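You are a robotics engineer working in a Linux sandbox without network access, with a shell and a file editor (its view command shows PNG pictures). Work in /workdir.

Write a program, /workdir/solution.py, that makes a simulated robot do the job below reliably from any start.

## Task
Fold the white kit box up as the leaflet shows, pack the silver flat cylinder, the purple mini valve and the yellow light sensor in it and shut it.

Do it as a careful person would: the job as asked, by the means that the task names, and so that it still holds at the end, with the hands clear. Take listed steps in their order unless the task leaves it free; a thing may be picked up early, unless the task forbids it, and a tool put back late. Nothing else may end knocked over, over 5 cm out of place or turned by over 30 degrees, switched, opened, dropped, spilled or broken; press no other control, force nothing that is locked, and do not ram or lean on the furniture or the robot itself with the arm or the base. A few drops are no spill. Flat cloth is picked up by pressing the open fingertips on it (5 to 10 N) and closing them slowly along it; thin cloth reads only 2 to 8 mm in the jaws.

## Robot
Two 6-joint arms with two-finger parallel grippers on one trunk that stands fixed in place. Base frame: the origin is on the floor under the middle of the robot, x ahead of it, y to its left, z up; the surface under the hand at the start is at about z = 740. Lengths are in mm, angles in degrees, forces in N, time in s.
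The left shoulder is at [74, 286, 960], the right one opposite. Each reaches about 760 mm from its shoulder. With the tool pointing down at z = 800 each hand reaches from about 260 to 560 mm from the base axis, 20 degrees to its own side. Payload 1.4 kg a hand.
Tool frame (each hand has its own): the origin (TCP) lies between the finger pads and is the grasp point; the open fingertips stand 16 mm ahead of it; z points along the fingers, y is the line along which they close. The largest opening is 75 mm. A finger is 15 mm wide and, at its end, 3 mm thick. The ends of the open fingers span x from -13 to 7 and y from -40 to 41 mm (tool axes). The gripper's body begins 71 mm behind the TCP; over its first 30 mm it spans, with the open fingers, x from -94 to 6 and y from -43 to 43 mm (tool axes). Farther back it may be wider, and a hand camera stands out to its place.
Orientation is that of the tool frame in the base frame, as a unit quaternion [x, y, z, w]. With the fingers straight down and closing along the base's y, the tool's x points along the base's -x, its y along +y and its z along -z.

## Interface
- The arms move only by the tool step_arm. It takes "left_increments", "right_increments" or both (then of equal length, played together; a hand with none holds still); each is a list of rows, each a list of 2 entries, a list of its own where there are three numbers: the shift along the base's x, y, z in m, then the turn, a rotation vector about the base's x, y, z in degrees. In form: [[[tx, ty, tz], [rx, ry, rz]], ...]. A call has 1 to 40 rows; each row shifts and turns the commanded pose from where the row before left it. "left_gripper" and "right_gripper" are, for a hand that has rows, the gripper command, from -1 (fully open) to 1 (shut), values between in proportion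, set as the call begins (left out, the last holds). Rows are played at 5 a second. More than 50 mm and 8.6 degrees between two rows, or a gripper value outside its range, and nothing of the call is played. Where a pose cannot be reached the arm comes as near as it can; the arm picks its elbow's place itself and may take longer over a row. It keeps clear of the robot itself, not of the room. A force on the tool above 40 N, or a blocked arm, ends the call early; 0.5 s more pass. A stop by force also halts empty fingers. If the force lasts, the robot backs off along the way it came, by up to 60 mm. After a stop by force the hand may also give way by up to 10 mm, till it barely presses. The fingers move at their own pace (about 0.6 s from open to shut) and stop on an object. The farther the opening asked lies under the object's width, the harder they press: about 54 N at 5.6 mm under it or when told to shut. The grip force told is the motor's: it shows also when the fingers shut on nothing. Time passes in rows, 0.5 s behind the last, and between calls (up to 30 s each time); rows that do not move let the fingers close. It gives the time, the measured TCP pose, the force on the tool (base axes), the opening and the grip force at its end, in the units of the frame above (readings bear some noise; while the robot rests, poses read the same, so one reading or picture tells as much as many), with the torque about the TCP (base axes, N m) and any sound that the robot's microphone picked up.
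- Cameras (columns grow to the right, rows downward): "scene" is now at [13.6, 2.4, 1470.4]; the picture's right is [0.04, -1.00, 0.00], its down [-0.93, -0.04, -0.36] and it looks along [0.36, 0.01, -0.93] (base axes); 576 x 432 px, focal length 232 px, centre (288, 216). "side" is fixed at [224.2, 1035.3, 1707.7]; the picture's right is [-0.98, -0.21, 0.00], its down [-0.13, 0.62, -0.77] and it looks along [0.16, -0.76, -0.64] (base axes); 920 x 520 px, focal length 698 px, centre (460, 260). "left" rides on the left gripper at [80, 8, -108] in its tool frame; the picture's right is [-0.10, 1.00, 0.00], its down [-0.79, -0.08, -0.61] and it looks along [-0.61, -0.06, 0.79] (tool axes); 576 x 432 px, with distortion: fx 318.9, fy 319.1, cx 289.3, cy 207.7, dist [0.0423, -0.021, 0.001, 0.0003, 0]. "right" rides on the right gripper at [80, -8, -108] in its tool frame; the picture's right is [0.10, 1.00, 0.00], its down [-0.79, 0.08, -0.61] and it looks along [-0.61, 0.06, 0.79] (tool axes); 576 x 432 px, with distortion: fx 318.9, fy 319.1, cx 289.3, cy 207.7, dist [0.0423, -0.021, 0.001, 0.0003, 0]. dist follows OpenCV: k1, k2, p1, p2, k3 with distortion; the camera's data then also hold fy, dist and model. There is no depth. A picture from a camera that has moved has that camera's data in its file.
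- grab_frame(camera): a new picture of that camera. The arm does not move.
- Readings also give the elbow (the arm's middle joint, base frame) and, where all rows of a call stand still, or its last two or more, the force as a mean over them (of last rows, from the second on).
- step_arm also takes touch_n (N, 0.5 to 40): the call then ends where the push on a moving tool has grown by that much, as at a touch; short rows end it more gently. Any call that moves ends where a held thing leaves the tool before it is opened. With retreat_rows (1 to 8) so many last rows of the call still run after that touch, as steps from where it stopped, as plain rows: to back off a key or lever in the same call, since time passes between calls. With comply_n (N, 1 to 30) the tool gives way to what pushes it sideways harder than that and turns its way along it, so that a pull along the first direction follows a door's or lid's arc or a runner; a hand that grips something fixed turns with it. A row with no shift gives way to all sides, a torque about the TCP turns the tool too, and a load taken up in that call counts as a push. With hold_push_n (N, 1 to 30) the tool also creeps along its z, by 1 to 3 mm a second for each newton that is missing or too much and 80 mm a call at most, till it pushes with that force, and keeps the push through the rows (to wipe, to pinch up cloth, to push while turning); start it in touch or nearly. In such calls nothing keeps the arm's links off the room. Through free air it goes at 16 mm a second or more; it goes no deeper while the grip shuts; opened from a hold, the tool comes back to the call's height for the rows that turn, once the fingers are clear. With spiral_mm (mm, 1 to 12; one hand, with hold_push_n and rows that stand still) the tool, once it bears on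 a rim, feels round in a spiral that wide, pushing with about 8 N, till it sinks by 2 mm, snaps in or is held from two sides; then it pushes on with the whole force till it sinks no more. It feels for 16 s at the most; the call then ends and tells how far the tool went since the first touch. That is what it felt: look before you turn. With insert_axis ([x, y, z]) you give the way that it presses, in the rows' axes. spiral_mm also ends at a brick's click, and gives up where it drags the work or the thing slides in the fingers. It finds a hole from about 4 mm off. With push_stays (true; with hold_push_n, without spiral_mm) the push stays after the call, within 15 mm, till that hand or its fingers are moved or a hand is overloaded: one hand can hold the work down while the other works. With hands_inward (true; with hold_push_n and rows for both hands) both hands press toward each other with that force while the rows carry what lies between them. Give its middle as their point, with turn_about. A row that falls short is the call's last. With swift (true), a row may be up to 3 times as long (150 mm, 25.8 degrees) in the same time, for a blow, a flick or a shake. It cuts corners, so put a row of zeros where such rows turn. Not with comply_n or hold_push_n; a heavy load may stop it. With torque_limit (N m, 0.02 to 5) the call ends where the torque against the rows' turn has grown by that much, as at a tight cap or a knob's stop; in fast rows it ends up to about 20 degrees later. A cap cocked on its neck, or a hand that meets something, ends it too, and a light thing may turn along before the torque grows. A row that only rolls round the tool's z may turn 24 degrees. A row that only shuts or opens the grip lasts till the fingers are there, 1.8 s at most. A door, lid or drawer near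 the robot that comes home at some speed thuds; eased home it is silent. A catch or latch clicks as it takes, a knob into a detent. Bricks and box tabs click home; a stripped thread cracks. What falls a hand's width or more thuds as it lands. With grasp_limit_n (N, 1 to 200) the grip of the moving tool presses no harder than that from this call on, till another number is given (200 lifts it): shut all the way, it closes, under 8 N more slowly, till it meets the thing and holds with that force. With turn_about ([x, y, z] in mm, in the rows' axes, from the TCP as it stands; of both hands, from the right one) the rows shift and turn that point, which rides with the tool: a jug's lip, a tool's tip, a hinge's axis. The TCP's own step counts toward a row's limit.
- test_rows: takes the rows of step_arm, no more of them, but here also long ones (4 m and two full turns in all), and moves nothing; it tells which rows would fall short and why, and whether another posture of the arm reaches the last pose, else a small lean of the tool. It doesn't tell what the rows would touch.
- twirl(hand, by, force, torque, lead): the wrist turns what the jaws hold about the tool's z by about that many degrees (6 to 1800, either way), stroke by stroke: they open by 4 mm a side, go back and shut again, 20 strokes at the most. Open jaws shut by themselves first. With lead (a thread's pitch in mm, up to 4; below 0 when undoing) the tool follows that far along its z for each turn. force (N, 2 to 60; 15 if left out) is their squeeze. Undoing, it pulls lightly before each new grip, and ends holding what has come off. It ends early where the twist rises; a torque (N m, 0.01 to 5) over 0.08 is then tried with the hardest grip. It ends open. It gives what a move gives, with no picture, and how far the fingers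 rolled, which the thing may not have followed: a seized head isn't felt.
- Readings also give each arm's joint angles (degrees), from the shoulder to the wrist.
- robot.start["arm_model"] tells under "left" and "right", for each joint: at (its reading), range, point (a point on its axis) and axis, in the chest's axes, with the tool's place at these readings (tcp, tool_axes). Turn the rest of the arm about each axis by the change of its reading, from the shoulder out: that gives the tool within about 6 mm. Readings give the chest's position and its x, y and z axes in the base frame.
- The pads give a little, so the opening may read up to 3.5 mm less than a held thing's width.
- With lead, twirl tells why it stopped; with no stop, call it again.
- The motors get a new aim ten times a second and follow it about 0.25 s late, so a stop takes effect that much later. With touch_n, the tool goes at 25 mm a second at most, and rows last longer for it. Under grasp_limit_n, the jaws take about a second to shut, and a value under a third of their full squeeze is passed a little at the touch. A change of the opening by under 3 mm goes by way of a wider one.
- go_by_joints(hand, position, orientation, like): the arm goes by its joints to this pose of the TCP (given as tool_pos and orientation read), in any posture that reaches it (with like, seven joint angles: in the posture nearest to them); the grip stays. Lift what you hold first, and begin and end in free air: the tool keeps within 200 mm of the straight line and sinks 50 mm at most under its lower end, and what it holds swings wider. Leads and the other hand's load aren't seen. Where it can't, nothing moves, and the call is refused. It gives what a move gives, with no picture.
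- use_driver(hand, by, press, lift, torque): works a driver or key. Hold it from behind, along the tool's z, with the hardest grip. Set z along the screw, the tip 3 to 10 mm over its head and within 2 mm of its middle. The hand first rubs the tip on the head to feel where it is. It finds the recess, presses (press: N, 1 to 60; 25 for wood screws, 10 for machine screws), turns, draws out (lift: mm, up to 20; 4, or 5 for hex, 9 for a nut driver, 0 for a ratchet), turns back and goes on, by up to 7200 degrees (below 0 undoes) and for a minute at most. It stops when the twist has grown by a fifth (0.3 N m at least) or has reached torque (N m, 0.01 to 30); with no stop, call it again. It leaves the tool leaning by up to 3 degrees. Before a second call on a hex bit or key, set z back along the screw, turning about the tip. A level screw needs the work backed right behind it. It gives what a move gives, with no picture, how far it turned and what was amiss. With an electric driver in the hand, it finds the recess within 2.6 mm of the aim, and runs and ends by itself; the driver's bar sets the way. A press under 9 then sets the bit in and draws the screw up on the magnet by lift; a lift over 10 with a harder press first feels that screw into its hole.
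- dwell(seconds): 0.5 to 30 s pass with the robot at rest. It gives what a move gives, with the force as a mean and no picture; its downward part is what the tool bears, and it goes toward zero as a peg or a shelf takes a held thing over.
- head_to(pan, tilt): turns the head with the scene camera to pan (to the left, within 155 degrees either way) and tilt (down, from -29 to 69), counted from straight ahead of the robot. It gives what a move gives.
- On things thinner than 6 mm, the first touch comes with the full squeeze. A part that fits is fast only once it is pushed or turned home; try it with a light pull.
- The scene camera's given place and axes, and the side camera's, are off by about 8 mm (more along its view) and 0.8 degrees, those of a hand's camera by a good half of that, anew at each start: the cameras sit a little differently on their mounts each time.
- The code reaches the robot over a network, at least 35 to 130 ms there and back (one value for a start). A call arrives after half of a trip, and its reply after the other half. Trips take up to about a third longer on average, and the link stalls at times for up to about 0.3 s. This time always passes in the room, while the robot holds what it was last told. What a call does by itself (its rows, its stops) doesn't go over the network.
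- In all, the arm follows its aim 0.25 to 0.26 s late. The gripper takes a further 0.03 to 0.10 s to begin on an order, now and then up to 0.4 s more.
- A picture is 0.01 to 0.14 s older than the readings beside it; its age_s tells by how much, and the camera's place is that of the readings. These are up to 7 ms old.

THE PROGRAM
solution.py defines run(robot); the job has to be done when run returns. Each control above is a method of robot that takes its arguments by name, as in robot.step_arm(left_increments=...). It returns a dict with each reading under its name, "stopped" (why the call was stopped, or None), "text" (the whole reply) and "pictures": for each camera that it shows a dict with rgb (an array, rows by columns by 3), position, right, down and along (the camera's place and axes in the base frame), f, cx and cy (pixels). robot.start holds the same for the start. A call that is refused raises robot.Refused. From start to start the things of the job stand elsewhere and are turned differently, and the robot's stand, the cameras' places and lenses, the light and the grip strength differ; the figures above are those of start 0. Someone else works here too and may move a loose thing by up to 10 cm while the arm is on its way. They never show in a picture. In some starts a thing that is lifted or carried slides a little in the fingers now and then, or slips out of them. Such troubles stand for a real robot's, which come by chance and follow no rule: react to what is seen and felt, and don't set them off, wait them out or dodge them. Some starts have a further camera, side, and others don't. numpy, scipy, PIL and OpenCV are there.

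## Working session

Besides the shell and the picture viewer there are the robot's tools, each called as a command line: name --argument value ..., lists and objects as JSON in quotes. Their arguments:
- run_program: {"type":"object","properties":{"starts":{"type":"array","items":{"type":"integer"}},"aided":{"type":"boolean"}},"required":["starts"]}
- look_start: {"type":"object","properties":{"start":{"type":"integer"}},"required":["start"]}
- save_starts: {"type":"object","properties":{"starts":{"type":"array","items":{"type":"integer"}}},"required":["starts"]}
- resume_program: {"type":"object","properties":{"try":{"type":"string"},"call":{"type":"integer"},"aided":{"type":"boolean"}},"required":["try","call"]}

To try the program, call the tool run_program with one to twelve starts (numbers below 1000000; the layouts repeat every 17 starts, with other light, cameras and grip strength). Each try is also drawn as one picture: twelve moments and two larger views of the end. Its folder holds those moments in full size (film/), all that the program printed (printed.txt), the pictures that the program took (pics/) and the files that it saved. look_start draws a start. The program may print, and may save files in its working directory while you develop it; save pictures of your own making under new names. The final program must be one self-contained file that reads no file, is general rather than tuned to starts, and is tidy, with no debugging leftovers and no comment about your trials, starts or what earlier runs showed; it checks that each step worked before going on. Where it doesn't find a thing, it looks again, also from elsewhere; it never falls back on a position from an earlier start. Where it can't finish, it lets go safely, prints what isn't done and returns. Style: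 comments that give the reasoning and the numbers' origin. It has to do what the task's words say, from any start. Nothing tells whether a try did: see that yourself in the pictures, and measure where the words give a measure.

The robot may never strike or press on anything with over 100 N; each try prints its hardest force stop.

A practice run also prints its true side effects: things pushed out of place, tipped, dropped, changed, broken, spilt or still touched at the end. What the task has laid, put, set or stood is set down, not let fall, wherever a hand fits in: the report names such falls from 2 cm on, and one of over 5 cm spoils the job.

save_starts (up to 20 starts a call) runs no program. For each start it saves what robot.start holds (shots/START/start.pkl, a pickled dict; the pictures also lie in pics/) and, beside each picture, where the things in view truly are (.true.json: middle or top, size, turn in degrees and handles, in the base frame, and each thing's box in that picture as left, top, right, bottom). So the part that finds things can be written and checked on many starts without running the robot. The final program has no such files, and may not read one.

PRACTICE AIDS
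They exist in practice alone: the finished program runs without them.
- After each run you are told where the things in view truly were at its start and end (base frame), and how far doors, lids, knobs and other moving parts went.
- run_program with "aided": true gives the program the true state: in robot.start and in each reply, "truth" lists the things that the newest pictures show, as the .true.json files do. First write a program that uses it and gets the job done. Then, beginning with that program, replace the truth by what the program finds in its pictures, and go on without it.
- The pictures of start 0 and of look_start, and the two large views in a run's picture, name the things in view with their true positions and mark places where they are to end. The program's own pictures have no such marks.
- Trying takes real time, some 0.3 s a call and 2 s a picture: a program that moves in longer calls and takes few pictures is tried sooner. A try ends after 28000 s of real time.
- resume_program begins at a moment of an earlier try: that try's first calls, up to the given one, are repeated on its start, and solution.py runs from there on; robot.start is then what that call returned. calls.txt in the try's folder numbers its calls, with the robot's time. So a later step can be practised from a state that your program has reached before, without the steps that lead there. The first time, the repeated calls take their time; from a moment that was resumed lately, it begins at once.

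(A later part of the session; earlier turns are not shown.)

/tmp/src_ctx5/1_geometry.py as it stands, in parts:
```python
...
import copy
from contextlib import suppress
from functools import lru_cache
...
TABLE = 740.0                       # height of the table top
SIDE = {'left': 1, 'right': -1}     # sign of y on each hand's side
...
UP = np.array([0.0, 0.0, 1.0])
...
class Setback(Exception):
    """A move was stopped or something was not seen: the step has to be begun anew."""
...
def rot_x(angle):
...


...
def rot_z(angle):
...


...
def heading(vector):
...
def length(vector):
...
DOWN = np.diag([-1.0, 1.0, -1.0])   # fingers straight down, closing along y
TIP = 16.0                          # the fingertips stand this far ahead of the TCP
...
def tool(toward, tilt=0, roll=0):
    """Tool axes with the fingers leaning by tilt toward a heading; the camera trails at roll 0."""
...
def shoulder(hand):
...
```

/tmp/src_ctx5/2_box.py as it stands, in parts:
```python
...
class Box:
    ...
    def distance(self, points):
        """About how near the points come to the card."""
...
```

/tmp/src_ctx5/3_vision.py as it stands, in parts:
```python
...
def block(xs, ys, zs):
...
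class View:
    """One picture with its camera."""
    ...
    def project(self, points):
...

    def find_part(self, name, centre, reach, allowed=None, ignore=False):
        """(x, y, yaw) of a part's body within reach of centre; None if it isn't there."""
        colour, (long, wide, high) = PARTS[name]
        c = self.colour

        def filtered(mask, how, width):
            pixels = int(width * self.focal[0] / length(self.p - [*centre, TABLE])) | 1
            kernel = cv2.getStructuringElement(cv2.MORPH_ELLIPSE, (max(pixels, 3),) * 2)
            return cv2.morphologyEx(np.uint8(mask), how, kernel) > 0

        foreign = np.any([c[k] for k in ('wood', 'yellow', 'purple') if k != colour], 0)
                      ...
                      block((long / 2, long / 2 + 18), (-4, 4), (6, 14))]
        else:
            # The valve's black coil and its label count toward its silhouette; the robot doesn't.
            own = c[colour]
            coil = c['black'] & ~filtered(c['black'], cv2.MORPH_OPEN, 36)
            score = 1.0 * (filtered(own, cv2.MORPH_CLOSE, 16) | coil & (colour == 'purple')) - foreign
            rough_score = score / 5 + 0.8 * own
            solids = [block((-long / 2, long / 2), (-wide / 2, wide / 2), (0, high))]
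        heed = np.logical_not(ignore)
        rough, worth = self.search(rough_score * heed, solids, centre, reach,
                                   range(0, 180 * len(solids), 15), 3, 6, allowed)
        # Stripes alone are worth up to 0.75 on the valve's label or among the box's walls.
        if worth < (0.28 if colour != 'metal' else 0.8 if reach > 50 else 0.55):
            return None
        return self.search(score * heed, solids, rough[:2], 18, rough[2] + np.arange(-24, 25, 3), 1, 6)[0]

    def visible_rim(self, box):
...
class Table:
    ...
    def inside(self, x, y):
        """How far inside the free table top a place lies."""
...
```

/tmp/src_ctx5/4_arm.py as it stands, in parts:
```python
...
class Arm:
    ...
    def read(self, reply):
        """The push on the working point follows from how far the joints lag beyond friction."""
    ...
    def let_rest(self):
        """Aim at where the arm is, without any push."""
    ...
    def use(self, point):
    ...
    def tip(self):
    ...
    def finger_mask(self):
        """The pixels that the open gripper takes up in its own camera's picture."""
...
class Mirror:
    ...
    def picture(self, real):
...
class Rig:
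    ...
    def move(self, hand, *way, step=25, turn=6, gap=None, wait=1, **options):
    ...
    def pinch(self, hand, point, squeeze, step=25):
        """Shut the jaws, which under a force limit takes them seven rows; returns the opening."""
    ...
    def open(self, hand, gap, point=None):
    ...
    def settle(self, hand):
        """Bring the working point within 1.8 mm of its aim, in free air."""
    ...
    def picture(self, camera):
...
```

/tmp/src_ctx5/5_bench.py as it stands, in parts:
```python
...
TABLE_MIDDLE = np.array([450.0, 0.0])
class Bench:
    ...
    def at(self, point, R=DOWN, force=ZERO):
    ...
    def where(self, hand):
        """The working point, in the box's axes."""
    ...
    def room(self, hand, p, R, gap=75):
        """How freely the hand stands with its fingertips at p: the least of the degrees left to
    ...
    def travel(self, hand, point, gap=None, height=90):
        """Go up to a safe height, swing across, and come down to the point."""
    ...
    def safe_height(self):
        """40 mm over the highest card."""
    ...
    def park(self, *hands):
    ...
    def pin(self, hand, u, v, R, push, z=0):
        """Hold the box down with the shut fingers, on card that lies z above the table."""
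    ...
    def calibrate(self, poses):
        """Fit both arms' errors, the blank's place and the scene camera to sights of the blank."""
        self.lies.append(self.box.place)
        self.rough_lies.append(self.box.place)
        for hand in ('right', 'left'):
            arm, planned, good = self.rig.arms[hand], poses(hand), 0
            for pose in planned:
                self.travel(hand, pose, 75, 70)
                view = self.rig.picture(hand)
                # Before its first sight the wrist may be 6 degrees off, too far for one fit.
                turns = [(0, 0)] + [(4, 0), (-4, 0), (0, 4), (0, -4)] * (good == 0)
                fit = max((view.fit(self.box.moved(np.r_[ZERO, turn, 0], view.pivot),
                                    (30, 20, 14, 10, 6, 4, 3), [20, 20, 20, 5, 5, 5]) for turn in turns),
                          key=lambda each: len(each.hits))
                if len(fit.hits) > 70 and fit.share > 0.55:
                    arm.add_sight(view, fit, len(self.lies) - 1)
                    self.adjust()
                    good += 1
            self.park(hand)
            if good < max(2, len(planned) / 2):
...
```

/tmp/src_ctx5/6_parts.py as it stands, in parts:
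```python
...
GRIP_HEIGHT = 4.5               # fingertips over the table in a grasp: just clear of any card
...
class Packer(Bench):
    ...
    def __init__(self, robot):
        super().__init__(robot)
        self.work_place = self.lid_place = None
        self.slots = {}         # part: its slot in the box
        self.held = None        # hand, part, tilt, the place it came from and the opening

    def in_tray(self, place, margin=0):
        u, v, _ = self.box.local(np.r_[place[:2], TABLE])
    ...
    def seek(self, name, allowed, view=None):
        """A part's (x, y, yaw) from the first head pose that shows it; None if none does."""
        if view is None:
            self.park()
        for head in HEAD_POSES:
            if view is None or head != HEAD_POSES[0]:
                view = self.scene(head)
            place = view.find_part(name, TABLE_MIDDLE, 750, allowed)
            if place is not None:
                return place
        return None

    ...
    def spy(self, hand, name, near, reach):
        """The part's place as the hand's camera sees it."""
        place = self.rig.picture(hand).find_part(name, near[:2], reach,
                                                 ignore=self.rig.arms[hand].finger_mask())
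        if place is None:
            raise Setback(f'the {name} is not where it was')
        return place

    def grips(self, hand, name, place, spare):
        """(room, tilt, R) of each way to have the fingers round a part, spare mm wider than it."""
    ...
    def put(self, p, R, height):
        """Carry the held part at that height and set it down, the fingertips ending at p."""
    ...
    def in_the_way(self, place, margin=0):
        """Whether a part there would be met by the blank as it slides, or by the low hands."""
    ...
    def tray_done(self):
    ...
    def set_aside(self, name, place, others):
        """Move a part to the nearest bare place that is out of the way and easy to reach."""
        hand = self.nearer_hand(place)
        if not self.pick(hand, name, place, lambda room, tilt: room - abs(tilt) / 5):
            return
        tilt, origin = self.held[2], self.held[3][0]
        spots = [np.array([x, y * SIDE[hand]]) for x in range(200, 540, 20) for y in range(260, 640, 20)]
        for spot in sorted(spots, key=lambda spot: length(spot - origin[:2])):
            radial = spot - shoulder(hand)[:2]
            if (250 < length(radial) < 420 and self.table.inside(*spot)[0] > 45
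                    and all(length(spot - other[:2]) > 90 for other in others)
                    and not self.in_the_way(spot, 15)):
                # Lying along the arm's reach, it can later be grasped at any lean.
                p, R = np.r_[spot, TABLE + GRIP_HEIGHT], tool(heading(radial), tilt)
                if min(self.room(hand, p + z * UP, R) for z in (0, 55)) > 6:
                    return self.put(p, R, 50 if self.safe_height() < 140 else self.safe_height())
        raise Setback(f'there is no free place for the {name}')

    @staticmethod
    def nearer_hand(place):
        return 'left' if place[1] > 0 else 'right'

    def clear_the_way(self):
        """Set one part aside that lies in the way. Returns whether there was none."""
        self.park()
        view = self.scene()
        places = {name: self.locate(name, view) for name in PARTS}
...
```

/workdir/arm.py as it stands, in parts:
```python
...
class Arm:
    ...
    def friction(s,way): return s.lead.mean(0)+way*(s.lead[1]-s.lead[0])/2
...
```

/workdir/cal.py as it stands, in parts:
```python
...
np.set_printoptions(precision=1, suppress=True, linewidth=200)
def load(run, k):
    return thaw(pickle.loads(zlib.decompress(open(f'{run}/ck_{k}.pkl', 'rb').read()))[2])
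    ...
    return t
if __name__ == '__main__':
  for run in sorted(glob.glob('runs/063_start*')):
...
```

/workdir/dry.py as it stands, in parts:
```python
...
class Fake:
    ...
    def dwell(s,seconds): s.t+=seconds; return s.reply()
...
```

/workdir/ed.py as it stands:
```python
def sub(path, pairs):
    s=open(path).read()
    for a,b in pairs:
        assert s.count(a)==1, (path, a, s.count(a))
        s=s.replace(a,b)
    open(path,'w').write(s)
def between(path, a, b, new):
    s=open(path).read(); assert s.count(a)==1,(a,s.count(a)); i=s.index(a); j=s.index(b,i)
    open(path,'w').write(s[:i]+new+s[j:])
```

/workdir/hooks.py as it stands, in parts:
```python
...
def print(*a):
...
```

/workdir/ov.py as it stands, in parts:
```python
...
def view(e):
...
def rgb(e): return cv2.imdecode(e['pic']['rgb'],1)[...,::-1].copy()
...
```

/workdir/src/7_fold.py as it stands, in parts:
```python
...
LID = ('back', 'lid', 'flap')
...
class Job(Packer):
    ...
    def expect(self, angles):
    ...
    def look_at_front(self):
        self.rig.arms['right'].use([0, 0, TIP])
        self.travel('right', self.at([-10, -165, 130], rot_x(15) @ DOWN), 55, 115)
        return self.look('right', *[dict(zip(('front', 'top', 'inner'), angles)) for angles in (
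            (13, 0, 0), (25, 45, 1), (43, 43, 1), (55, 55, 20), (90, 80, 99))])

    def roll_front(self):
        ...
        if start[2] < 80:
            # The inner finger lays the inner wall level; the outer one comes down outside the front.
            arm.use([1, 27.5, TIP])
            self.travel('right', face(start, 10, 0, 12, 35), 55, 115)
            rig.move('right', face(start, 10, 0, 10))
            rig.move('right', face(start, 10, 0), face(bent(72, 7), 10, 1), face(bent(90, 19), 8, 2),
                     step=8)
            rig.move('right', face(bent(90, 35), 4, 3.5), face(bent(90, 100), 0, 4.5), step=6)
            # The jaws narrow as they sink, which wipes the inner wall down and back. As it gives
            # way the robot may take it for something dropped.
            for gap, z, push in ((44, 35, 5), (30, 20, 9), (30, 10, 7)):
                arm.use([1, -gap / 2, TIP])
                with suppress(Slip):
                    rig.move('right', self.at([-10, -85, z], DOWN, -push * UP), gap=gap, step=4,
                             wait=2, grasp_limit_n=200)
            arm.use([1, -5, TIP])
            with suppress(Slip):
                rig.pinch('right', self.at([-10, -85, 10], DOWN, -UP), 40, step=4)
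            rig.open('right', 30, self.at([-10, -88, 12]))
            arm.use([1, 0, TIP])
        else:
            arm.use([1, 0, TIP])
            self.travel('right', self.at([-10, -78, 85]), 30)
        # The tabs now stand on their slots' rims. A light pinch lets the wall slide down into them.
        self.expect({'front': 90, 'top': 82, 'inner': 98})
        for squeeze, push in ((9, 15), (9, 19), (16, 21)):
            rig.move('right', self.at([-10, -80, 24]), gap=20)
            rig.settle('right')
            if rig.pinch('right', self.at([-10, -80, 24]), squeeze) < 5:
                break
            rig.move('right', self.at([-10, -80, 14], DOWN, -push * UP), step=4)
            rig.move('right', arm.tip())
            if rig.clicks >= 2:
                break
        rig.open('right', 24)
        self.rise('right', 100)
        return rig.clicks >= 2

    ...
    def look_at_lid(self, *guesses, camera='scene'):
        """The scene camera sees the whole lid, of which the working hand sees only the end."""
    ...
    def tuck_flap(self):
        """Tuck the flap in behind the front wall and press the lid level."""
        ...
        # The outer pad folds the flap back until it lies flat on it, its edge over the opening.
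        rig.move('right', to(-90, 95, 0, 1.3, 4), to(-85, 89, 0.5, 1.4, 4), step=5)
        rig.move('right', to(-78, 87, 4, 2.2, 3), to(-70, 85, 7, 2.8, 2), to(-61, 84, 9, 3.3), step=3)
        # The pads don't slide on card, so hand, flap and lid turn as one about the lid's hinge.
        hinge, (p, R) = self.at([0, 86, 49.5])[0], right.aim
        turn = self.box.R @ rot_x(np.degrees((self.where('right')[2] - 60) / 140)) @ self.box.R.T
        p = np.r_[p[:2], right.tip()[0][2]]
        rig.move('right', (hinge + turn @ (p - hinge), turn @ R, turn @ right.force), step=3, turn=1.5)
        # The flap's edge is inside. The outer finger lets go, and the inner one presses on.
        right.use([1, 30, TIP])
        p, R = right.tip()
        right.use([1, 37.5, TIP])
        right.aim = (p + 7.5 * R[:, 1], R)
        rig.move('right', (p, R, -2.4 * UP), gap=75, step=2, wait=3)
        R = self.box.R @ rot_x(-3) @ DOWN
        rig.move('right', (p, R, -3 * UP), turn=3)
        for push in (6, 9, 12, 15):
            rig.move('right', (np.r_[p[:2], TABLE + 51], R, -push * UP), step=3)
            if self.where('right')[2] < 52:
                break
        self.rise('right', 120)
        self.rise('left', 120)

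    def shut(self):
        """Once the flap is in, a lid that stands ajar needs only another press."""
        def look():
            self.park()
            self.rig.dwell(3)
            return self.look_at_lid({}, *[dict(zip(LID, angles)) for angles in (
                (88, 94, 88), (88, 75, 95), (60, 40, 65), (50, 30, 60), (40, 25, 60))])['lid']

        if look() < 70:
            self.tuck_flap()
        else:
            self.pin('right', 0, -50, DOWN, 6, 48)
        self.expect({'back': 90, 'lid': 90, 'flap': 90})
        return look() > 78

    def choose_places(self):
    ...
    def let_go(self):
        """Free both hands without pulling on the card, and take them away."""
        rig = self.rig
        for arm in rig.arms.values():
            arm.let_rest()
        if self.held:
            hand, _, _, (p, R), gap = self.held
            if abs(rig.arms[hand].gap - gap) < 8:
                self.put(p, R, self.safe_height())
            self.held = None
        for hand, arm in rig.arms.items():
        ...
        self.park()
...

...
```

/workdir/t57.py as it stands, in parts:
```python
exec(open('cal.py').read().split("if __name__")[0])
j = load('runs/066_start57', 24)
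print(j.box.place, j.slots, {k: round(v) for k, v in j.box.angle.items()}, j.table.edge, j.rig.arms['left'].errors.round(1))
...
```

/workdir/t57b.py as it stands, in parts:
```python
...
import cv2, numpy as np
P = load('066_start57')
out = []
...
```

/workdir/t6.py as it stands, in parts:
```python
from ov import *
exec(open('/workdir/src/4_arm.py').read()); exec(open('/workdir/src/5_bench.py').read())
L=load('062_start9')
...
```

```bash
cd /workdir && f=$(grep -l "row 3 (left hand)" runs/066_start*/log.txt); echo $f; grep -B8 -A22 "^Beginning.*row 3 (left hand)" $f | cut -c1-200
```

```text
runs/066_start52/log.txt
 30 clear_the_way/set_aside:1457 l[91 376 29] e[-2 2 -3] F[0 0 2] g60 
 31 clear_the_way/set_aside:1457 l[93 374 33] e[1 0 1] F[0 0 1] g60 
 32 clear_the_way/set_aside:1457 l[89 377 1] e[-4 3 1] F[1 0 -5] g60 
 33 clear_the_way/set_aside:1457 l[90 376 5] e[-2 2 0] F[1 0 -2] g60 
 34 clear_the_way/set_aside:1457 l[92 375 6] e[-1 1 1] F[0 0 0] g35 cylinder=(339,212,-109,10)
 35 clear_the_way/set_aside:1457 l[93 374 25] e[1 0 -1] F[0 0 1] g35 cylinder=(341,211,-109,28)
 36 clear_the_way/set_aside:1457 l[94 372 53] e[2 -2 3] F[0 0 -1] g29 cylinder=(344,203,-133,10,'tilt',3)
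 37 clear_the_way/set_aside:1457 l[115 339 76] e[-1 -193 22] F[53 87 -334] g0 cylinder=(343,203,-133,9) NOTE ['stopped in row 3 (left hand): the held thing left the tool; the commanded pose is now the
Beginning the step anew: stopped in row 3 (left hand): the held thing left the tool; the commanded pose is now the measured one.
 38 let_go:2141 l[95 376 52] e[0 -1 0] F[0 0 0] g16 
 39 let_go:2143 l[94 377 108] e[-1 1 0] F[0 0 1] g16 
 40 let_go/park:2144 l[95 376 133] e[0 -1 3] F[0 0 0] g16 
 42 let_go/park:2144 l[-30 779 228] e[-1 -1 -2] F[0 0 2] g75 
STEP 2 clear_the_way call 44
 45 PART purple mini valve [217. -437. 144.] (221, -440, -33, 9)
 45 PART yellow light sensor [423. -479. 189.] (432, -480, 3, 9)
 45 PART silver flat cylinder [346. 210. 228.] (343, 203, -133, 9)
 46 clear_the_way/set_aside:1457 l[90 362 51] e[-3 1 -4] F[0 0 2] g75 
 47 PART silver flat cylinder [348. 210. 225.] (343, 203, -133, 9)
 48 clear_the_way/set_aside:1457 l[91 363 28] e[-4 2 -4] F[0 0 1] g60 
 49 clear_the_way/set_aside:1457 l[95 360 32] e[0 -1 0] F[0 0 1] g60 
 50 clear_the_way/set_aside:1457 l[90 362 1] e[-4 1 1] F[1 0 -6] g60 
 51 clear_the_way/set_aside:1457 l[92 361 5] e[-2 0 0] F[0 0 1] g60 
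 52 clear_the_way/set_aside:1457 l[92 361 5] e[-3 1 0] F[0 0 3] g36 cylinder=(343,204,-135,10)
 53 clear_the_way/set_aside:1457 l[94 360 24] e[-1 0 -1] F[0 0 2] g36 cylinder=(345,203,-135,28)
 54 clear_the_way/set_aside:1457 l[95 359 50] e[0 -1 0] F[0 0 2] g36 cylinder=(347,203,-135,54,'tilt',1)
 55 clear_the_way/set_aside:1457 l[115 531 52] e[-2 0 -3] F[0 0 1] g36 cylinder=(328,376,17,56,'tilt',1)
 56 clear_the_way/set_aside:1457 l[115 530 29] e[-2 -1 -3] F[0 1 1] g36 cylinder=(327,376,17,34,'tilt',1)
 57 clear_the_way/set_aside:1457 l[119 530 32] e[2 -1 0] F[0 1 0] g36 cylinder=(331,377,18,36,'tilt',1)
 58 clear_the_way/set_aside:1457 l[115 530 33] e[-2 -1 0] F[0 1 2] g36 cylinder=(327,376,18,37,'tilt',1)
 59 clear_the_way/set_aside:1457 l[117 531 31] e[0 -1 -2] F[0 1 1] g36 cylinder=(329,377,18,35,'tilt',1)
```

```bash
cd /workdir && cp -r src /tmp/src_ctx6 && cat > edit1.py <<'E'
from ed import *
sub('src/1_geometry.py', [("from contextlib import suppress", "from contextlib import contextmanager, suppress")])
sub('src/7_fold.py', [
("""        return self.look('right', *[dict(zip(('front', 'top', 'inner'), angles)) for angles in (
            (13, 0, 0), (25, 45, 1), (43, 43, 1), (55, 55, 20), (90, 80, 99))])
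""", """        # Flat, raised, sprung back from a roll that failed, and rolled over.
        return self.look('right', *[dict(zip(('front', 'top', 'inner'), angles)) for angles in (
            (13, 0, 0), (25, 45, 1), (43, 43, 1), (55, 55, 20), (52, 55, 57), (19, 55, 57),
            (90, 80, 99), (90, 71, 109))])

    @contextmanager
    def giving_way(self):
        \"\"\"When card gives way between the right jaws, the robot may take it for something dropped
        and stop. That also ends the left hand's push, which is taken up again.\"\"\"
        try:
            yield
        except Slip:
            left = self.rig.arms['left']
            self.rig.arms['right'].let_rest()
            self.rig.move('left', (*left.aim, left.force))
"""),
("""            # The jaws narrow as they sink, which wipes the inner wall down and back. As it gives
            # way the robot may take it for something dropped.
            for gap, z, push in ((44, 35, 5), (30, 20, 9), (30, 10, 7)):
                arm.use([1, -gap / 2, TIP])
                with suppress(Slip):
                    rig.move('right', self.at([-10, -85, z], DOWN, -push * UP), gap=gap, step=4,
                             wait=2, grasp_limit_n=200)
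            arm.use([1, -5, TIP])
            with suppress(Slip):
                rig.pinch('right', self.at([-10, -85, 10], DOWN, -UP), 40, step=4)
            rig.open('right', 30, self.at([-10, -88, 12]))
""", """            # The jaws narrow as they sink, which wipes the inner wall down and back.
            for gap, v, z, push in ((53, -94, 38, 5), (44, -85, 33, 5), (30, -85, 20, 9), (30, -85, 10, 7)):
                arm.use([1, -gap / 2, TIP])
                with self.giving_way():
                    rig.move('right', self.at([-10, v, z], DOWN, -push * UP), gap=gap, step=4,
                             wait=2, grasp_limit_n=200)
                if z < 35 and self.where('right')[2] > 44:
                    raise Setback('a finger has landed on the front wall')
            arm.use([1, -5, TIP])
            with self.giving_way():
                rig.pinch('right', self.at([-10, -85, 10], DOWN, -UP), 40, step=4)
            # Let go at once, the inner wall could spring past its slots.
            rig.open('right', 13)
            rig.open('right', 20, self.at([-10, -86, 12]))
"""),
("""        for squeeze, push in ((9, 15), (9, 19), (16, 21)):
            rig.move('right', self.at([-10, -80, 24]), gap=20)
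            rig.settle('right')
            if rig.pinch('right', self.at([-10, -80, 24]), squeeze) < 5:
                break
            rig.move('right', self.at([-10, -80, 14], DOWN, -push * UP), step=4)
            rig.move('right', arm.tip())
            if rig.clicks >= 2:
                break
""", """        grip = self.at([-10, -80, 24])
        for squeeze, push in ((9, 17), (9, 19), (16, 21), (9, 21)):
            with self.giving_way():
                rig.move('right', grip, gap=20)
                if self.where('right')[2] > 40:
                    raise Setback('a finger has landed on the front wall')
                rig.settle('right')
                # The double wall is 9 mm thick; if it reads more, the tabs stand short of the slots.
                if rig.pinch('right', grip, squeeze) > 12:
                    rig.pinch('right', grip, 40)
                    continue
                if arm.gap < 5:
                    break
                rig.move('right', self.at([-10, -80, 14], DOWN, -push * UP), step=4)
                rig.move('right', arm.tip())
            if rig.clicks >= 2:
                break
"""),
("""        # The flap's edge is inside. The outer finger lets go, and the inner one presses on.
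        right.use([1, 30, TIP])
        p, R = right.tip()
        right.use([1, 37.5, TIP])
        right.aim = (p + 7.5 * R[:, 1], R)
        rig.move('right', (p, R, -2.4 * UP), gap=75, step=2, wait=3)
        R = self.box.R @ rot_x(-3) @ DOWN
        rig.move('right', (p, R, -3 * UP), turn=3)
        for push in (6, 9, 12, 15):
            rig.move('right', (np.r_[p[:2], TABLE + 51], R, -push * UP), step=3)
            if self.where('right')[2] < 52:
                break
""", """        # The flap's edge is inside. The outer pad has to come right off it before the hand leans
        # back, or it draws the flap out again; so the hand pulls against its inner finger's friction.
        u, v, _ = self.where('right')
        rig.move('right', self.at([u, v - 3, 58], rot_x(5) @ DOWN, [0, 3, -3.5]), step=2, turn=1.5)
        right.use([1, 30, TIP])
        (u, v, z), (p, R) = self.where('right'), right.tip()
        right.use([1, 37.5, TIP])
        right.aim = (p + 7.5 * R[:, 1], R)
        rig.move('right', self.at([u, v, min(z + 2, 67)], rot_x(5) @ DOWN, [0, -2, -2.4]),
                 gap=75, step=2, wait=3)
        rig.move('right', self.at([u, v, 61], rot_x(-5) @ DOWN, [0, -1.5, -3]), turn=3)
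        for push in (6, 10, 15):
            rig.move('right', self.at([u, v, 51], rot_x(-5) @ DOWN, -push * UP), step=3)
            if self.where('right')[2] < 52:
                break
"""),
("""        \"\"\"Once the flap is in, a lid that stands ajar needs only another press.\"\"\"
        def look():
            self.park()
            self.rig.dwell(3)
            return self.look_at_lid({}, *[dict(zip(LID, angles)) for angles in (
                (88, 94, 88), (88, 75, 95), (60, 40, 65), (50, 30, 60), (40, 25, 60))])['lid']

        if look() < 70:
            self.tuck_flap()
        else:
            self.pin('right', 0, -50, DOWN, 6, 48)
        self.expect({'back': 90, 'lid': 90, 'flap': 90})
        return look() > 78
""", """        \"\"\"The camera tells whether the flap holds the lid, which otherwise springs up to about 47
        degrees; only a fingertip on its front end tells whether it is right down.\"\"\"
        def holds():
            self.park()
            self.rig.dwell(3)
            return self.look_at_lid({}, *[dict(zip(LID, angles)) for angles in (
                (88, 94, 88), (88, 75, 95), (60, 40, 65), (50, 30, 60), (40, 25, 60))])['lid'] > 66

        if not holds():
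            self.tuck_flap()
            self.expect({'back': 90, 'lid': 90, 'flap': 90})
            if not holds():
                return False
        self.expect({'back': 88, 'lid': 94, 'flap': 88})
        self.rig.arms['right'].use([2, 0, TIP])
        self.pin('right', 0, -45, tool(30, 5), 9, 50)
        level = self.where('right')[2] < 55
        return holds() and level
"""),
])
sub('src/5_bench.py', [
("""            for pose in planned:
                self.travel(hand, pose, 75, 70)
""", """            for pose in planned:
                # Each sight corrects the arm's model, and with it the reach.
                if arm.room(*pose) < 0:
                    continue
                self.travel(hand, pose, 75, 70)
""")])
sub('src/3_vision.py', [
("""    def find_part(self, name, centre, reach, allowed=None, ignore=False):
        \"\"\"(x, y, yaw) of a part's body within reach of centre; None if it isn't there.\"\"\"
""", """    def find_plain(self, sizes, centre, reach, allowed, ignore):
        \"\"\"Fallen on its side or back, the cylinder is only a grey patch with wood all round it.\"\"\"
        long, wide, high = sizes
        score = (1.0 * (self.colour['card'] | self.colour['grey']) - self.colour['wood']) * ~ignore
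        found = []
        for across, top in ((high, wide), (wide, high)):
            solids = [block((-long / 2, long / 2), (-across / 2, across / 2), (top - 2, top))]
            found.append(self.search(score, solids, centre, reach, range(0, 180, 10), 2, 6, allowed))
        place, worth = max(found, key=lambda each: each[1])
        return place if worth > 1.1 else None

    def find_part(self, name, centre, reach, allowed=None, ignore=np.False_, fallen=False):
        \"\"\"(x, y, yaw) of a part's body within reach of centre; None if it isn't there.\"\"\"
"""),
("""        heed = np.logical_not(ignore)
        rough, worth = self.search(rough_score * heed, solids""", """        rough, worth = self.search(rough_score * ~ignore, solids"""),
("""0.8 if reach > 50 else 0.55):
            return None
        return self.search(score * heed,""", """0.8 if reach > 50 else 0.55):
            plain = fallen and colour == 'metal'
            return self.find_plain((long, wide, high), centre, reach, allowed, ignore) if plain else None
        return self.search(score * ~ignore,"""),
])
sub('src/6_parts.py', [
("""        self.held = None        # hand, part, tilt, the place it came from and the opening
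""", """        self.held = None        # hand, part, tilt, the place it came from and the opening
        self.fallen = set()     # parts that have slipped out of the jaws
"""),
("""            place = view.find_part(name, TABLE_MIDDLE, 750, allowed)
""", """            place = view.find_part(name, TABLE_MIDDLE, 750, allowed, fallen=name in self.fallen)
"""),
("""        place = self.rig.picture(hand).find_part(name, near[:2], reach,
                                                 ignore=self.rig.arms[hand].finger_mask())
""", """        place = self.rig.picture(hand).find_part(
            name, near[:2], reach, None, self.rig.arms[hand].finger_mask(), name in self.fallen)
"""),
("""                # Lying along the arm's reach, it can later be grasped at any lean.
                p, R = np.r_[spot, TABLE + GRIP_HEIGHT], tool(heading(radial), tilt)
                if min(self.room(hand, p + z * UP, R) for z in (0, 55)) > 6:
                    return self.put(p, R, 50 if self.safe_height() < 140 else self.safe_height())
""", """                # It is laid along the arm's reach, where it can be grasped at the box's leans.
                p, R = np.r_[spot, TABLE + GRIP_HEIGHT], tool(heading(radial), tilt)
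                leans = {grip[1] for grip in self.grips(hand, name, np.r_[spot, heading(radial)], 24)}
                if min(self.room(hand, p + z * UP, R) for z in (0, 55)) > 6 and {10, 20} <= leans:
                    clear = self.box.distance(np.linspace(origin, p, 8) + 70 * UP) > 130
                    return self.put(p, R, 50 if clear or not self.tray_done() else self.safe_height())
"""),
])
sub('src/7_fold.py', [
("""            hand, _, _, (p, R), gap = self.held
            if abs(rig.arms[hand].gap - gap) < 8:
                self.put(p, R, self.safe_height())
""", """            hand, name, _, (p, R), gap = self.held
            if abs(rig.arms[hand].gap - gap) < 8:
                self.put(p, R, self.safe_height())
            else:
                self.fallen.add(name)
""")])
E
python3 edit1.py && ./build dev && export OMP_NUM_THREADS=1 && cat > t57c.py <<'E'
from ov import *
import time
P = load('066_start57')
exec(open('cal.py').read().split("if __name__")[0].replace('def load', 'def loadj'))
j = loadj('runs/066_start57', 24); j.fallen = set()
for n in (536, 539, 542, 545, 548):
    v = view(P[n]); t = time.time()
    s = View.search
    def search(self, *a, **k):
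        r = s(self, *a, **k); print('   ', r[0], round(float(r[1]), 2)); return r
    View.search = search
    print(n, v.find_part('silver flat cylinder', TABLE_MIDDLE, 750, j.off_box, fallen=True), P[n]['truth'].get('cylinder'), round(time.time() - t, 1))
    View.search = s
E
python3 t57c.py; cat cal.py | head -20; cat dv.py | head
```

```text
536 [268. 428.  30.] (274, 405, -154, 18, 'tilt', 90) 0.8
539 [268. 426.  30.] (274, 405, -154, 18, 'tilt', 90) 0.8
542 [270. 430.  30.] (274, 405, -154, 18, 'tilt', 90) 0.9
545 [270. 430.  30.] (274, 405, -154, 18, 'tilt', 90) 0.9
548 [268. 428.  30.] (274, 405, -154, 18, 'tilt', 90) 0.9
import os; os.environ['OMP_NUM_THREADS']='1'
import sys, glob, time, re
src = ''.join(open(f).read() for f in sorted(glob.glob('src/[1-9]*.py'))).replace('def run(robot):', 'def _run(robot):')
exec(src)
h = open('hooks.py').read()
import pickle, zlib
class D: spy = None
exec(h[h.index('CLASSES ='):h.index('import zlib')].replace('if isinstance(x, Spy): return', 'if 0: return'))
np.set_printoptions(precision=1, suppress=True, linewidth=200)
def load(run, k):
    return thaw(pickle.loads(zlib.decompress(open(f'{run}/ck_{k}.pkl', 'rb').read()))[2])
def truth(run, k):
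    t = None
    for l in open(run + '/log.txt'):
        if l.startswith(f'STEP {k} '): break
        m = re.findall(r'box=\(([-\d,]+)', l)
        if m: t = np.array([float(x) for x in m[-1].split(',')[:3]])
    return t
if __name__ == '__main__':
  for run in sorted(glob.glob('runs/063_start*')):
import glob,sys,pickle,time
for _f in sorted(glob.glob('/workdir/src/[1-3]*.py')): exec(compile(open(_f).read(),_f,'exec'))
np.set_printoptions(precision=1,suppress=True,linewidth=200)
from mont import mont
```

```bash
cd /workdir && export OMP_NUM_THREADS=1 && cat > t57d.py <<'E'
from ov import *
P = load('066_start57')
s = View.search
def search(self, *a, **k):
    r = s(self, *a, **k); print('   ', r[0], round(float(r[1]), 2)); return r
View.search = search
out = []
for n in (519, 536, 539):
    e = P[n]; v = view(e); im = rgb(e)
    pl = v.find_part('silver flat cylinder', np.array([280, 400.]), 100, fallen=True)
    c = v.project(np.array([274, 410, 755.0])).astype(int); r = 30; z = 7
    crop = cv2.resize(im[c[1] - r:c[1] + r, c[0] - r:c[0] + r], None, fx=z, fy=z, interpolation=cv2.INTER_CUBIC)
    t = e['truth']['cylinder']
    for (x, y, yaw), col in ((t[:3], (0, 0, 255)), (pl, (0, 255, 0))):
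        B = block((-25, 25), (-9.5, 9.5), (0, 36)) if n > 530 else block((-25, 25), (-18, 18), (0, 19))
        for q in v.project(B @ rot_z(yaw).T + [x, y, TABLE]): cv2.circle(crop, tuple(np.int32((q - c + r + .5) * z)), 3, col, -1)
    out.append(crop)
cv2.imwrite('v/a.png', np.hstack(out))
E
python3 t57d.py
```

```text
    [277. 418. 210.] 1.3
    [279. 419. 210.] 1.49
    [277. 421. 225.] 0.38
    [276. 408.  30.] 1.6
    [284. 418.  50.] 0.77
    [280. 421. 225.] 0.34
    [276. 406.  30.] 1.61
    [284. 416.  50.] 0.71
```

View /workdir/v/a.png

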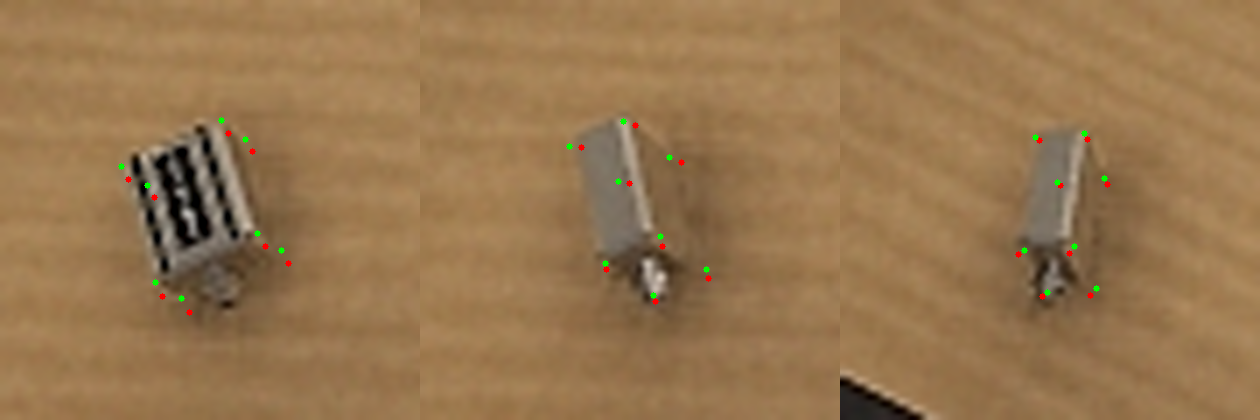

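```bash
cd /workdir && cat > edit2.py <<'E'
from ed import *
sub('src/3_vision.py', [
("""            found.append(self.search(score, solids, centre, reach, range(0, 180, 10), 2, 6, allowed))
""", """            rough = self.search(score, solids, centre, reach, range(0, 180, 15), 3, 6, allowed)[0]
            found.append(self.search(score, solids, rough[:2], 45, range(0, 180, 5), 1.5, 6))
""")])
sub('src/6_parts.py', [("""            name, near[:2], reach, None,""", """            name, near[:2], reach, None,""")])
E
python3 edit2.py; export OMP_NUM_THREADS=1; python3 t57c.py; cat > t57e.py <<'E'
exec(open('cal.py').read().split("if __name__")[0])
j = load('runs/066_start57', 24); name = 'silver flat cylinder'; j.fallen = set()
for hand in SIDE:
  for x in range(200, 540, 20):
    row = ''
    for y in range(260, 640, 20):
        spot = np.array([x, y * SIDE[hand]]); radial = spot - shoulder(hand)[:2]
        ok = 250 < length(radial) < 420 and j.table.inside(*spot)[0] > 45 and not j.in_the_way(spot, 15)
        if not ok: row += '  .'; continue
        leans = {grip[1] for grip in j.grips(hand, name, np.r_[spot, heading(radial)], 24)}
        rs = [min(j.room(hand, np.r_[spot, TABLE + 4.5] + z * UP, tool(heading(radial), t)) for z in (0, 55)) > 6 for t in (-30, -10, 0, 20)]
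        row += ' ' + ('Y' if {10, 20} <= leans else 'n') + '%x' % sum(2**i * r for i, r in enumerate(rs))
    print(x, row)
E
python3 t57e.py; V=1 python3 dry.py 0 2>&1 | tail -22 | cut -c1-200
```

```text
536 [277.5 406.5  25. ] (274, 405, -154, 18, 'tilt', 90) 0.5
539 [277.5 406.5  30. ] (274, 405, -154, 18, 'tilt', 90) 0.5
542 [279. 408.  25.] (274, 405, -154, 18, 'tilt', 90) 0.5
545 [279. 408.  25.] (274, 405, -154, 18, 'tilt', 90) 0.5
548 [277.5 406.5  30. ] (274, 405, -154, 18, 'tilt', 90) 0.5
200   .  .  .  .  .  .  .  .  .  .  .  .  .  .  .  .  .  .  .
220   .  .  .  .  .  .  .  .  .  .  .  .  .  .  .  .  .  .  .
240   .  .  .  .  .  .  .  .  .  .  . n1 n1 n3 n3 n7 n6 Ye Ye
260   .  .  .  .  .  .  .  .  .  . n1 n1 n3 n3 n7 n6 n6 Ye Ye
280   .  .  .  .  .  .  .  . n3 n3 n3 n3 n3 n7 n6 n6 Ye Ye Ye
300   .  .  .  .  .  . n7 n7 n7 n7 n7 n7 n7 n6 n6 Ye Ye Ye Ye
320   .  .  .  .  .  . n7 n7 n7 n7 n7 n7 n6 Ye Ye Ye Ye Ye Ye
340   .  .  .  .  .  .  . Yf Yf Yf Ye Ye Ye Ye Ye Ye Ye Ye  .
360   .  .  .  .  .  .  . Yf Ye Ye Ye Ye Ye Ye Ye Ye Ye  .  .
380   .  .  .  .  .  .  . Ye Ye Ye Ye Ye Ye Ye Ye Ye  .  .  .
400   .  .  .  .  .  .  . Ye Ye Ye Ye Ye Ye Ye Ye  .  .  .  .
420   .  .  .  .  .  .  . Ye Ye Ye Ye Ye Ye  .  .  .  .  .  .
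440   .  .  .  .  .  .  . Ye Ye Ye Ye  .  .  .  .  .  .  .  .
460   .  .  .  .  . Ye Ye Ye Ye  .  .  .  .  .  .  .  .  .  .
480   .  .  .  .  .  .  .  .  .  .  .  .  .  .  .  .  .  .  .
500   .  .  .  .  .  .  .  .  .  .  .  .  .  .  .  .  .  .  .
520   .  .  .  .  .  .  .  .  .  .  .  .  .  .  .  .  .  .  .
200   .  .  .  .  .  .  .  .  .  .  .  .  .  .  .  .  .  .  .
220   .  .  .  .  .  .  .  .  .  .  .  .  .  .  .  .  .  .  .
240   .  .  .  .  .  .  .  .  .  .  . n1 n1 n3 n3 n6 n6 Ye Ye
260   .  .  .  .  .  .  .  .  .  . n1 n1 n3 n3 n7 n6 n6 Ye Ye
280   .  .  .  .  .  .  .  . n3 n3 n3 n3 n3 n7 n6 n6 Ye Ye Ye
300   .  .  .  .  .  . n7 n7 n7 n7 n7 n7 n7 n6 n6 Ye Ye Ye Ye
320   .  .  .  .  . n7 n7 n7 n7 n7 n7 n7 n6 Ye Ye Ye Ye Ye Ye
340   .  .  .  .  . nf Yf Yf Yf Yf Ye Ye Ye Ye Ye Ye Ye Ye  .
360   .  .  .  .  . Yf Yf Yf Ye Ye Ye Ye Ye Ye Ye Ye Ye  .  .
380   .  .  .  .  . Ye Ye Ye Ye Ye Ye Ye Ye Ye Ye Ye  .  .  .
400   .  .  .  .  . Ye Ye Ye Ye Ye Ye Ye Ye Ye Ye  .  .  .  .
420   .  .  .  .  . Ye Ye Ye Ye Ye Ye Ye Ye  .  .  .  .  .  .
440   .  .  .  .  . Ye Ye Ye Ye Ye Ye  .  .  .  .  .  .  .  .
460   .  .  .  .  . Ye Ye Ye Ye  .  .  .  .  .  .  .  .  .  .
480   .  .  .  .  .  .  .  .  .  .  .  .  .  .  .  .  .  .  .
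500   .  .  .  .  .  .  .  .  .  .  .  .  .  .  .  .  .  .  .
520   .  .  .  .  .  .  .  .  .  .  .  .  .  .  .  .  .  .  .
    shut:578/tuck_flap:538 l[-0. 88. 11.] z[ 0. -7. -8.] q[ 38.  37. 119. -11.  67. -28.]
    shut:578/tuck_flap:540 l[-0. 88.  8.] z[ 0. -7. -8.] q[ 38.  38. 119. -11.  67. -28.]
    shut:578/tuck_flap:543 r[  0. -85.  89.] z[ -0.   1. -10.] q[20. 41. 81. 59. 86.  4.]
    shut:578/tuck_flap:544 r[  0. -61.  84.] z[  0.   0. -10.] q[25. 42. 80. 58. 89.  8.]
    shut:578/tuck_flap:549 r[  0. -65.  58.] z[  0.   2. -10.] q[20. 43. 84. 53. 79.  4.]
    shut:578/tuck_flap:553 r[ -0. -68.  58.] z[  0.   1. -10.] q[22. 43. 84. 53. 84.  5.]
    shut:578/tuck_flap:558 r[-0. -8. 65.] z[  0.   1. -10.] q[20. 43. 84. 53. 85.  4.]
    shut:578/tuck_flap:560 r[-0. -8. 61.] z[ -0.  -1. -10.] q[24. 44. 81. 56. 95.  9.]
    shut:578/tuck_flap:562 r[-0. -8. 51.] z[ -0.  -1. -10.] q[25. 45. 82. 54. 95.  9.]
    shut:578/tuck_flap:565 r[ -0.  -8. 120.] z[ -0.  -1. -10.] q[25. 40. 74. 67. 95.  9.]
    shut:578/tuck_flap:566 l[ -0.  88. 120.] z[ 0. -7. -8.] q[ 38.  21. 112.  11.  67. -28.]
    shut:580/park:85 l[ -0.  92. 130.] z[ 0. -7. -8.] q[ 38.  20. 111.  14.  67. -28.]
    shut:580/park:85 l[-96. 734. 230.] z[  0.   0. -10.] q[-79.  11.  90.  78.  91.   1.]
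    shut:580/park:85 r[  1. -45. 130.] z[ -0.  -1. -10.] q[25. 40. 73. 68. 95.  9.]
    shut:580/park:85 r[-414. -373.  230.] z[  0.   0. -10.] q[-79.  11.  90.  78.  91.   1.]
    shut:584/pin:93 r[ -0. -45.  90.] z[  1.   0. -10.] q[ 25.  36.  88.  52.  88. -21.]
    shut:584/pin:94 r[ -0. -45.  64.] z[  1.   0. -10.] q[ 25.  38.  91.  47.  88. -21.]
    shut:584/pin:96 r[ -0. -45.  53.] z[  1.   0. -10.] q[ 25.  39.  92.  44.  88. -21.]
    shut:586/park:85 r[  2. -44. 130.] z[  1.   0. -10.] q[ 25.  33.  82.  59.  88. -21.]
    shut:586/park:85 r[-414. -373.  230.] z[  0.   0. -10.] q[-79.  11.  90.  78.  91.   1.]
shut()                     arms 26 joint 7 plate 24!(shut:578/tuck_flap:519 [ 102   24 -130]) table 18 l:lid(shut:578/tuck_flap:519) l:flap(shut:578/tuck_flap:519) l:wing+(shut:578/tuck_flap:519) r:fl
time 1103 calls 339
```

```bash
cd /workdir && cat > edit3.py <<'E'
from ed import *
between('src/6_parts.py', "        spots = [np.array([x, y * SIDE[hand]])", "    @staticmethod", '''        spots = [np.array([x, y * SIDE[hand]]) for x in range(200, 540, 20) for y in range(260, 640, 20)]
        spots = [spot for spot in spots if 250 < length(spot - shoulder(hand)[:2]) < 420
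                 and self.table.inside(*spot)[0] > 45 and not self.in_the_way(spot, 15)
                 and all(length(spot - other[:2]) > 90 for other in others)
                 and length(spot - origin[:2]) > 30]
        spots.sort(key=lambda spot: length(spot - origin[:2]))
        # It is laid along the arm's reach, if possible where it can be grasped at the box's leans.
        for leans, spot in product(({10, 20}, set()), spots):
            toward = heading(spot - shoulder(hand)[:2])
            p, R = np.r_[spot, TABLE + GRIP_HEIGHT], tool(toward, tilt)
            if (min(self.room(hand, p + z * UP, R) for z in (0, 55)) > 6
                    and leans <= {grip[1] for grip in self.grips(hand, name, np.r_[spot, toward], 24)}):
                by_lid = self.tray_done() and self.box.distance(np.linspace(origin, p, 8) + 70 * UP) < 130
                return self.put(p, R, self.safe_height() if by_lid else 50)
        raise Setback(f'there is no free place for the {name}')

''')
E
python3 edit3.py; sed -n '/def set_aside/,/def nearer_hand/p' src/6_parts.py; export OMP_NUM_THREADS=1; python3 dry.py 6 2>&1 | tail -32 | cut -c1-150; ./build dev
```

```text
    def set_aside(self, name, place, others):
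        """Move a part to the nearest bare place that is out of the way and easy to reach."""
        hand = self.nearer_hand(place)
        if not self.pick(hand, name, place, lambda room, tilt: room - abs(tilt) / 5):
            return
        tilt, origin = self.held[2], self.held[3][0]
        spots = [np.array([x, y * SIDE[hand]]) for x in range(200, 540, 20) for y in range(260, 640, 20)]
        spots = [spot for spot in spots if 250 < length(spot - shoulder(hand)[:2]) < 420
                 and self.table.inside(*spot)[0] > 45 and not self.in_the_way(spot, 15)
                 and all(length(spot - other[:2]) > 90 for other in others)
                 and length(spot - origin[:2]) > 30]
        spots.sort(key=lambda spot: length(spot - origin[:2]))
        # It is laid along the arm's reach, if possible where it can be grasped at the box's leans.
        for leans, spot in product(({10, 20}, set()), spots):
            toward = heading(spot - shoulder(hand)[:2])
            p, R = np.r_[spot, TABLE + GRIP_HEIGHT], tool(toward, tilt)
            if (min(self.room(hand, p + z * UP, R) for z in (0, 55)) > 6
                    and leans <= {grip[1] for grip in self.grips(hand, name, np.r_[spot, toward], 24)}):
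                by_lid = self.tray_done() and self.box.distance(np.linspace(origin, p, 8) + 70 * UP) < 130
                return self.put(p, R, self.safe_height() if by_lid else 50)
        raise Setback(f'there is no free place for the {name}')

    @staticmethod
    def nearer_hand(place):
   put purple mini valve [ 460.  -360.   171.5] tilt 0
clear_the_way()            joint 10 table 24
slide(array([368., -65.,   joint 10 plate 17!(slide:270/pin:96 [ -94   43 -101]) table 23
   sights right 8
   sights left 8
calibrate                  joint 10 plate 46
slide(array([368., -65.,  
loosen_side(-1,)           joint 11 plate 31 leaf 17!(loosen_side:70 [191.  26.  88.]) table 20
loosen_side(1,)            joint 32 plate 14!(loosen_side:66 [-105   58  -68]) table 20
fold_side(1,)              joint 26 leaf 20!(fold_side:134 [192.  22.  98.]) table 17
fold_side(-1,)             joint 27 plate 15!(fold_side:134 [-105   58  -68]) table 22
fold_ear('right', -1)      joint 8 plate 49 table 18
fold_ear('right', 1)       joint 28
fold_ear('left', 1)        joint 18 table 19 l:back(fold_ear:159/travel:67)
fold_ear('left', -1)       joint 10 plate 41
loosen_front()             joint 30 table 10
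raise_front()              joint 34 table 21
roll_front()               joint 34 r:inner(roll_front:301) r:front(roll_front:341) r:top(roll_front:341)
shift_tray()               joint 32 table 20 l:base(shift_tray:367/travel:67) r:inner(shift_tray:370) r:front(shift_tray:370) r:top(shift_tray:370)
raise_lid()                arms 4!(raise_lid:425 (27, np.int64(92), (10, 10))) joint 28 plate 42 table 15 r:front(raise_lid:411) r:top(raise_lid:411) 
fold_wing(1,)              joint 12 l:lid(fold_wing:456) l:flap(fold_wing:456)
fold_wing(-1,)             joint 19 plate 20!(fold_wing:454 [-38 -37 -20]) l:flap(fold_wing:456) l:lid(fold_wing:456)
fold_flap()                joint 10 plate 44 l:flap(fold_flap:481) l:lid(fold_flap:481)
   put purple mini valve [446.3 -90.9 -74. ] tilt 0
pack('purple mini valve',) joint 6 table 19 r:base(pack:217/park:85)
   put yellow light sensor [ 404. -103.  -74.] tilt 0
pack('yellow light sensor' joint 5 table 24
   put silver flat cylinder [ 340.   400.  -160.3] tilt -30
   put silver flat cylinder [ 357.6 -100.7  106. ] tilt 10
pack('silver flat cylinder joint 4 plate 17!(pack:237/set_aside:176 [  6  67 -56]) table 7
shut()                     arms 26 joint 7 plate 24!(shut:578/tuck_flap:519 [ 102   24 -130]) table 18 l:lid(shut:578/tuck_flap:519) l:flap(shut:578/t
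time 1170 calls 366
```

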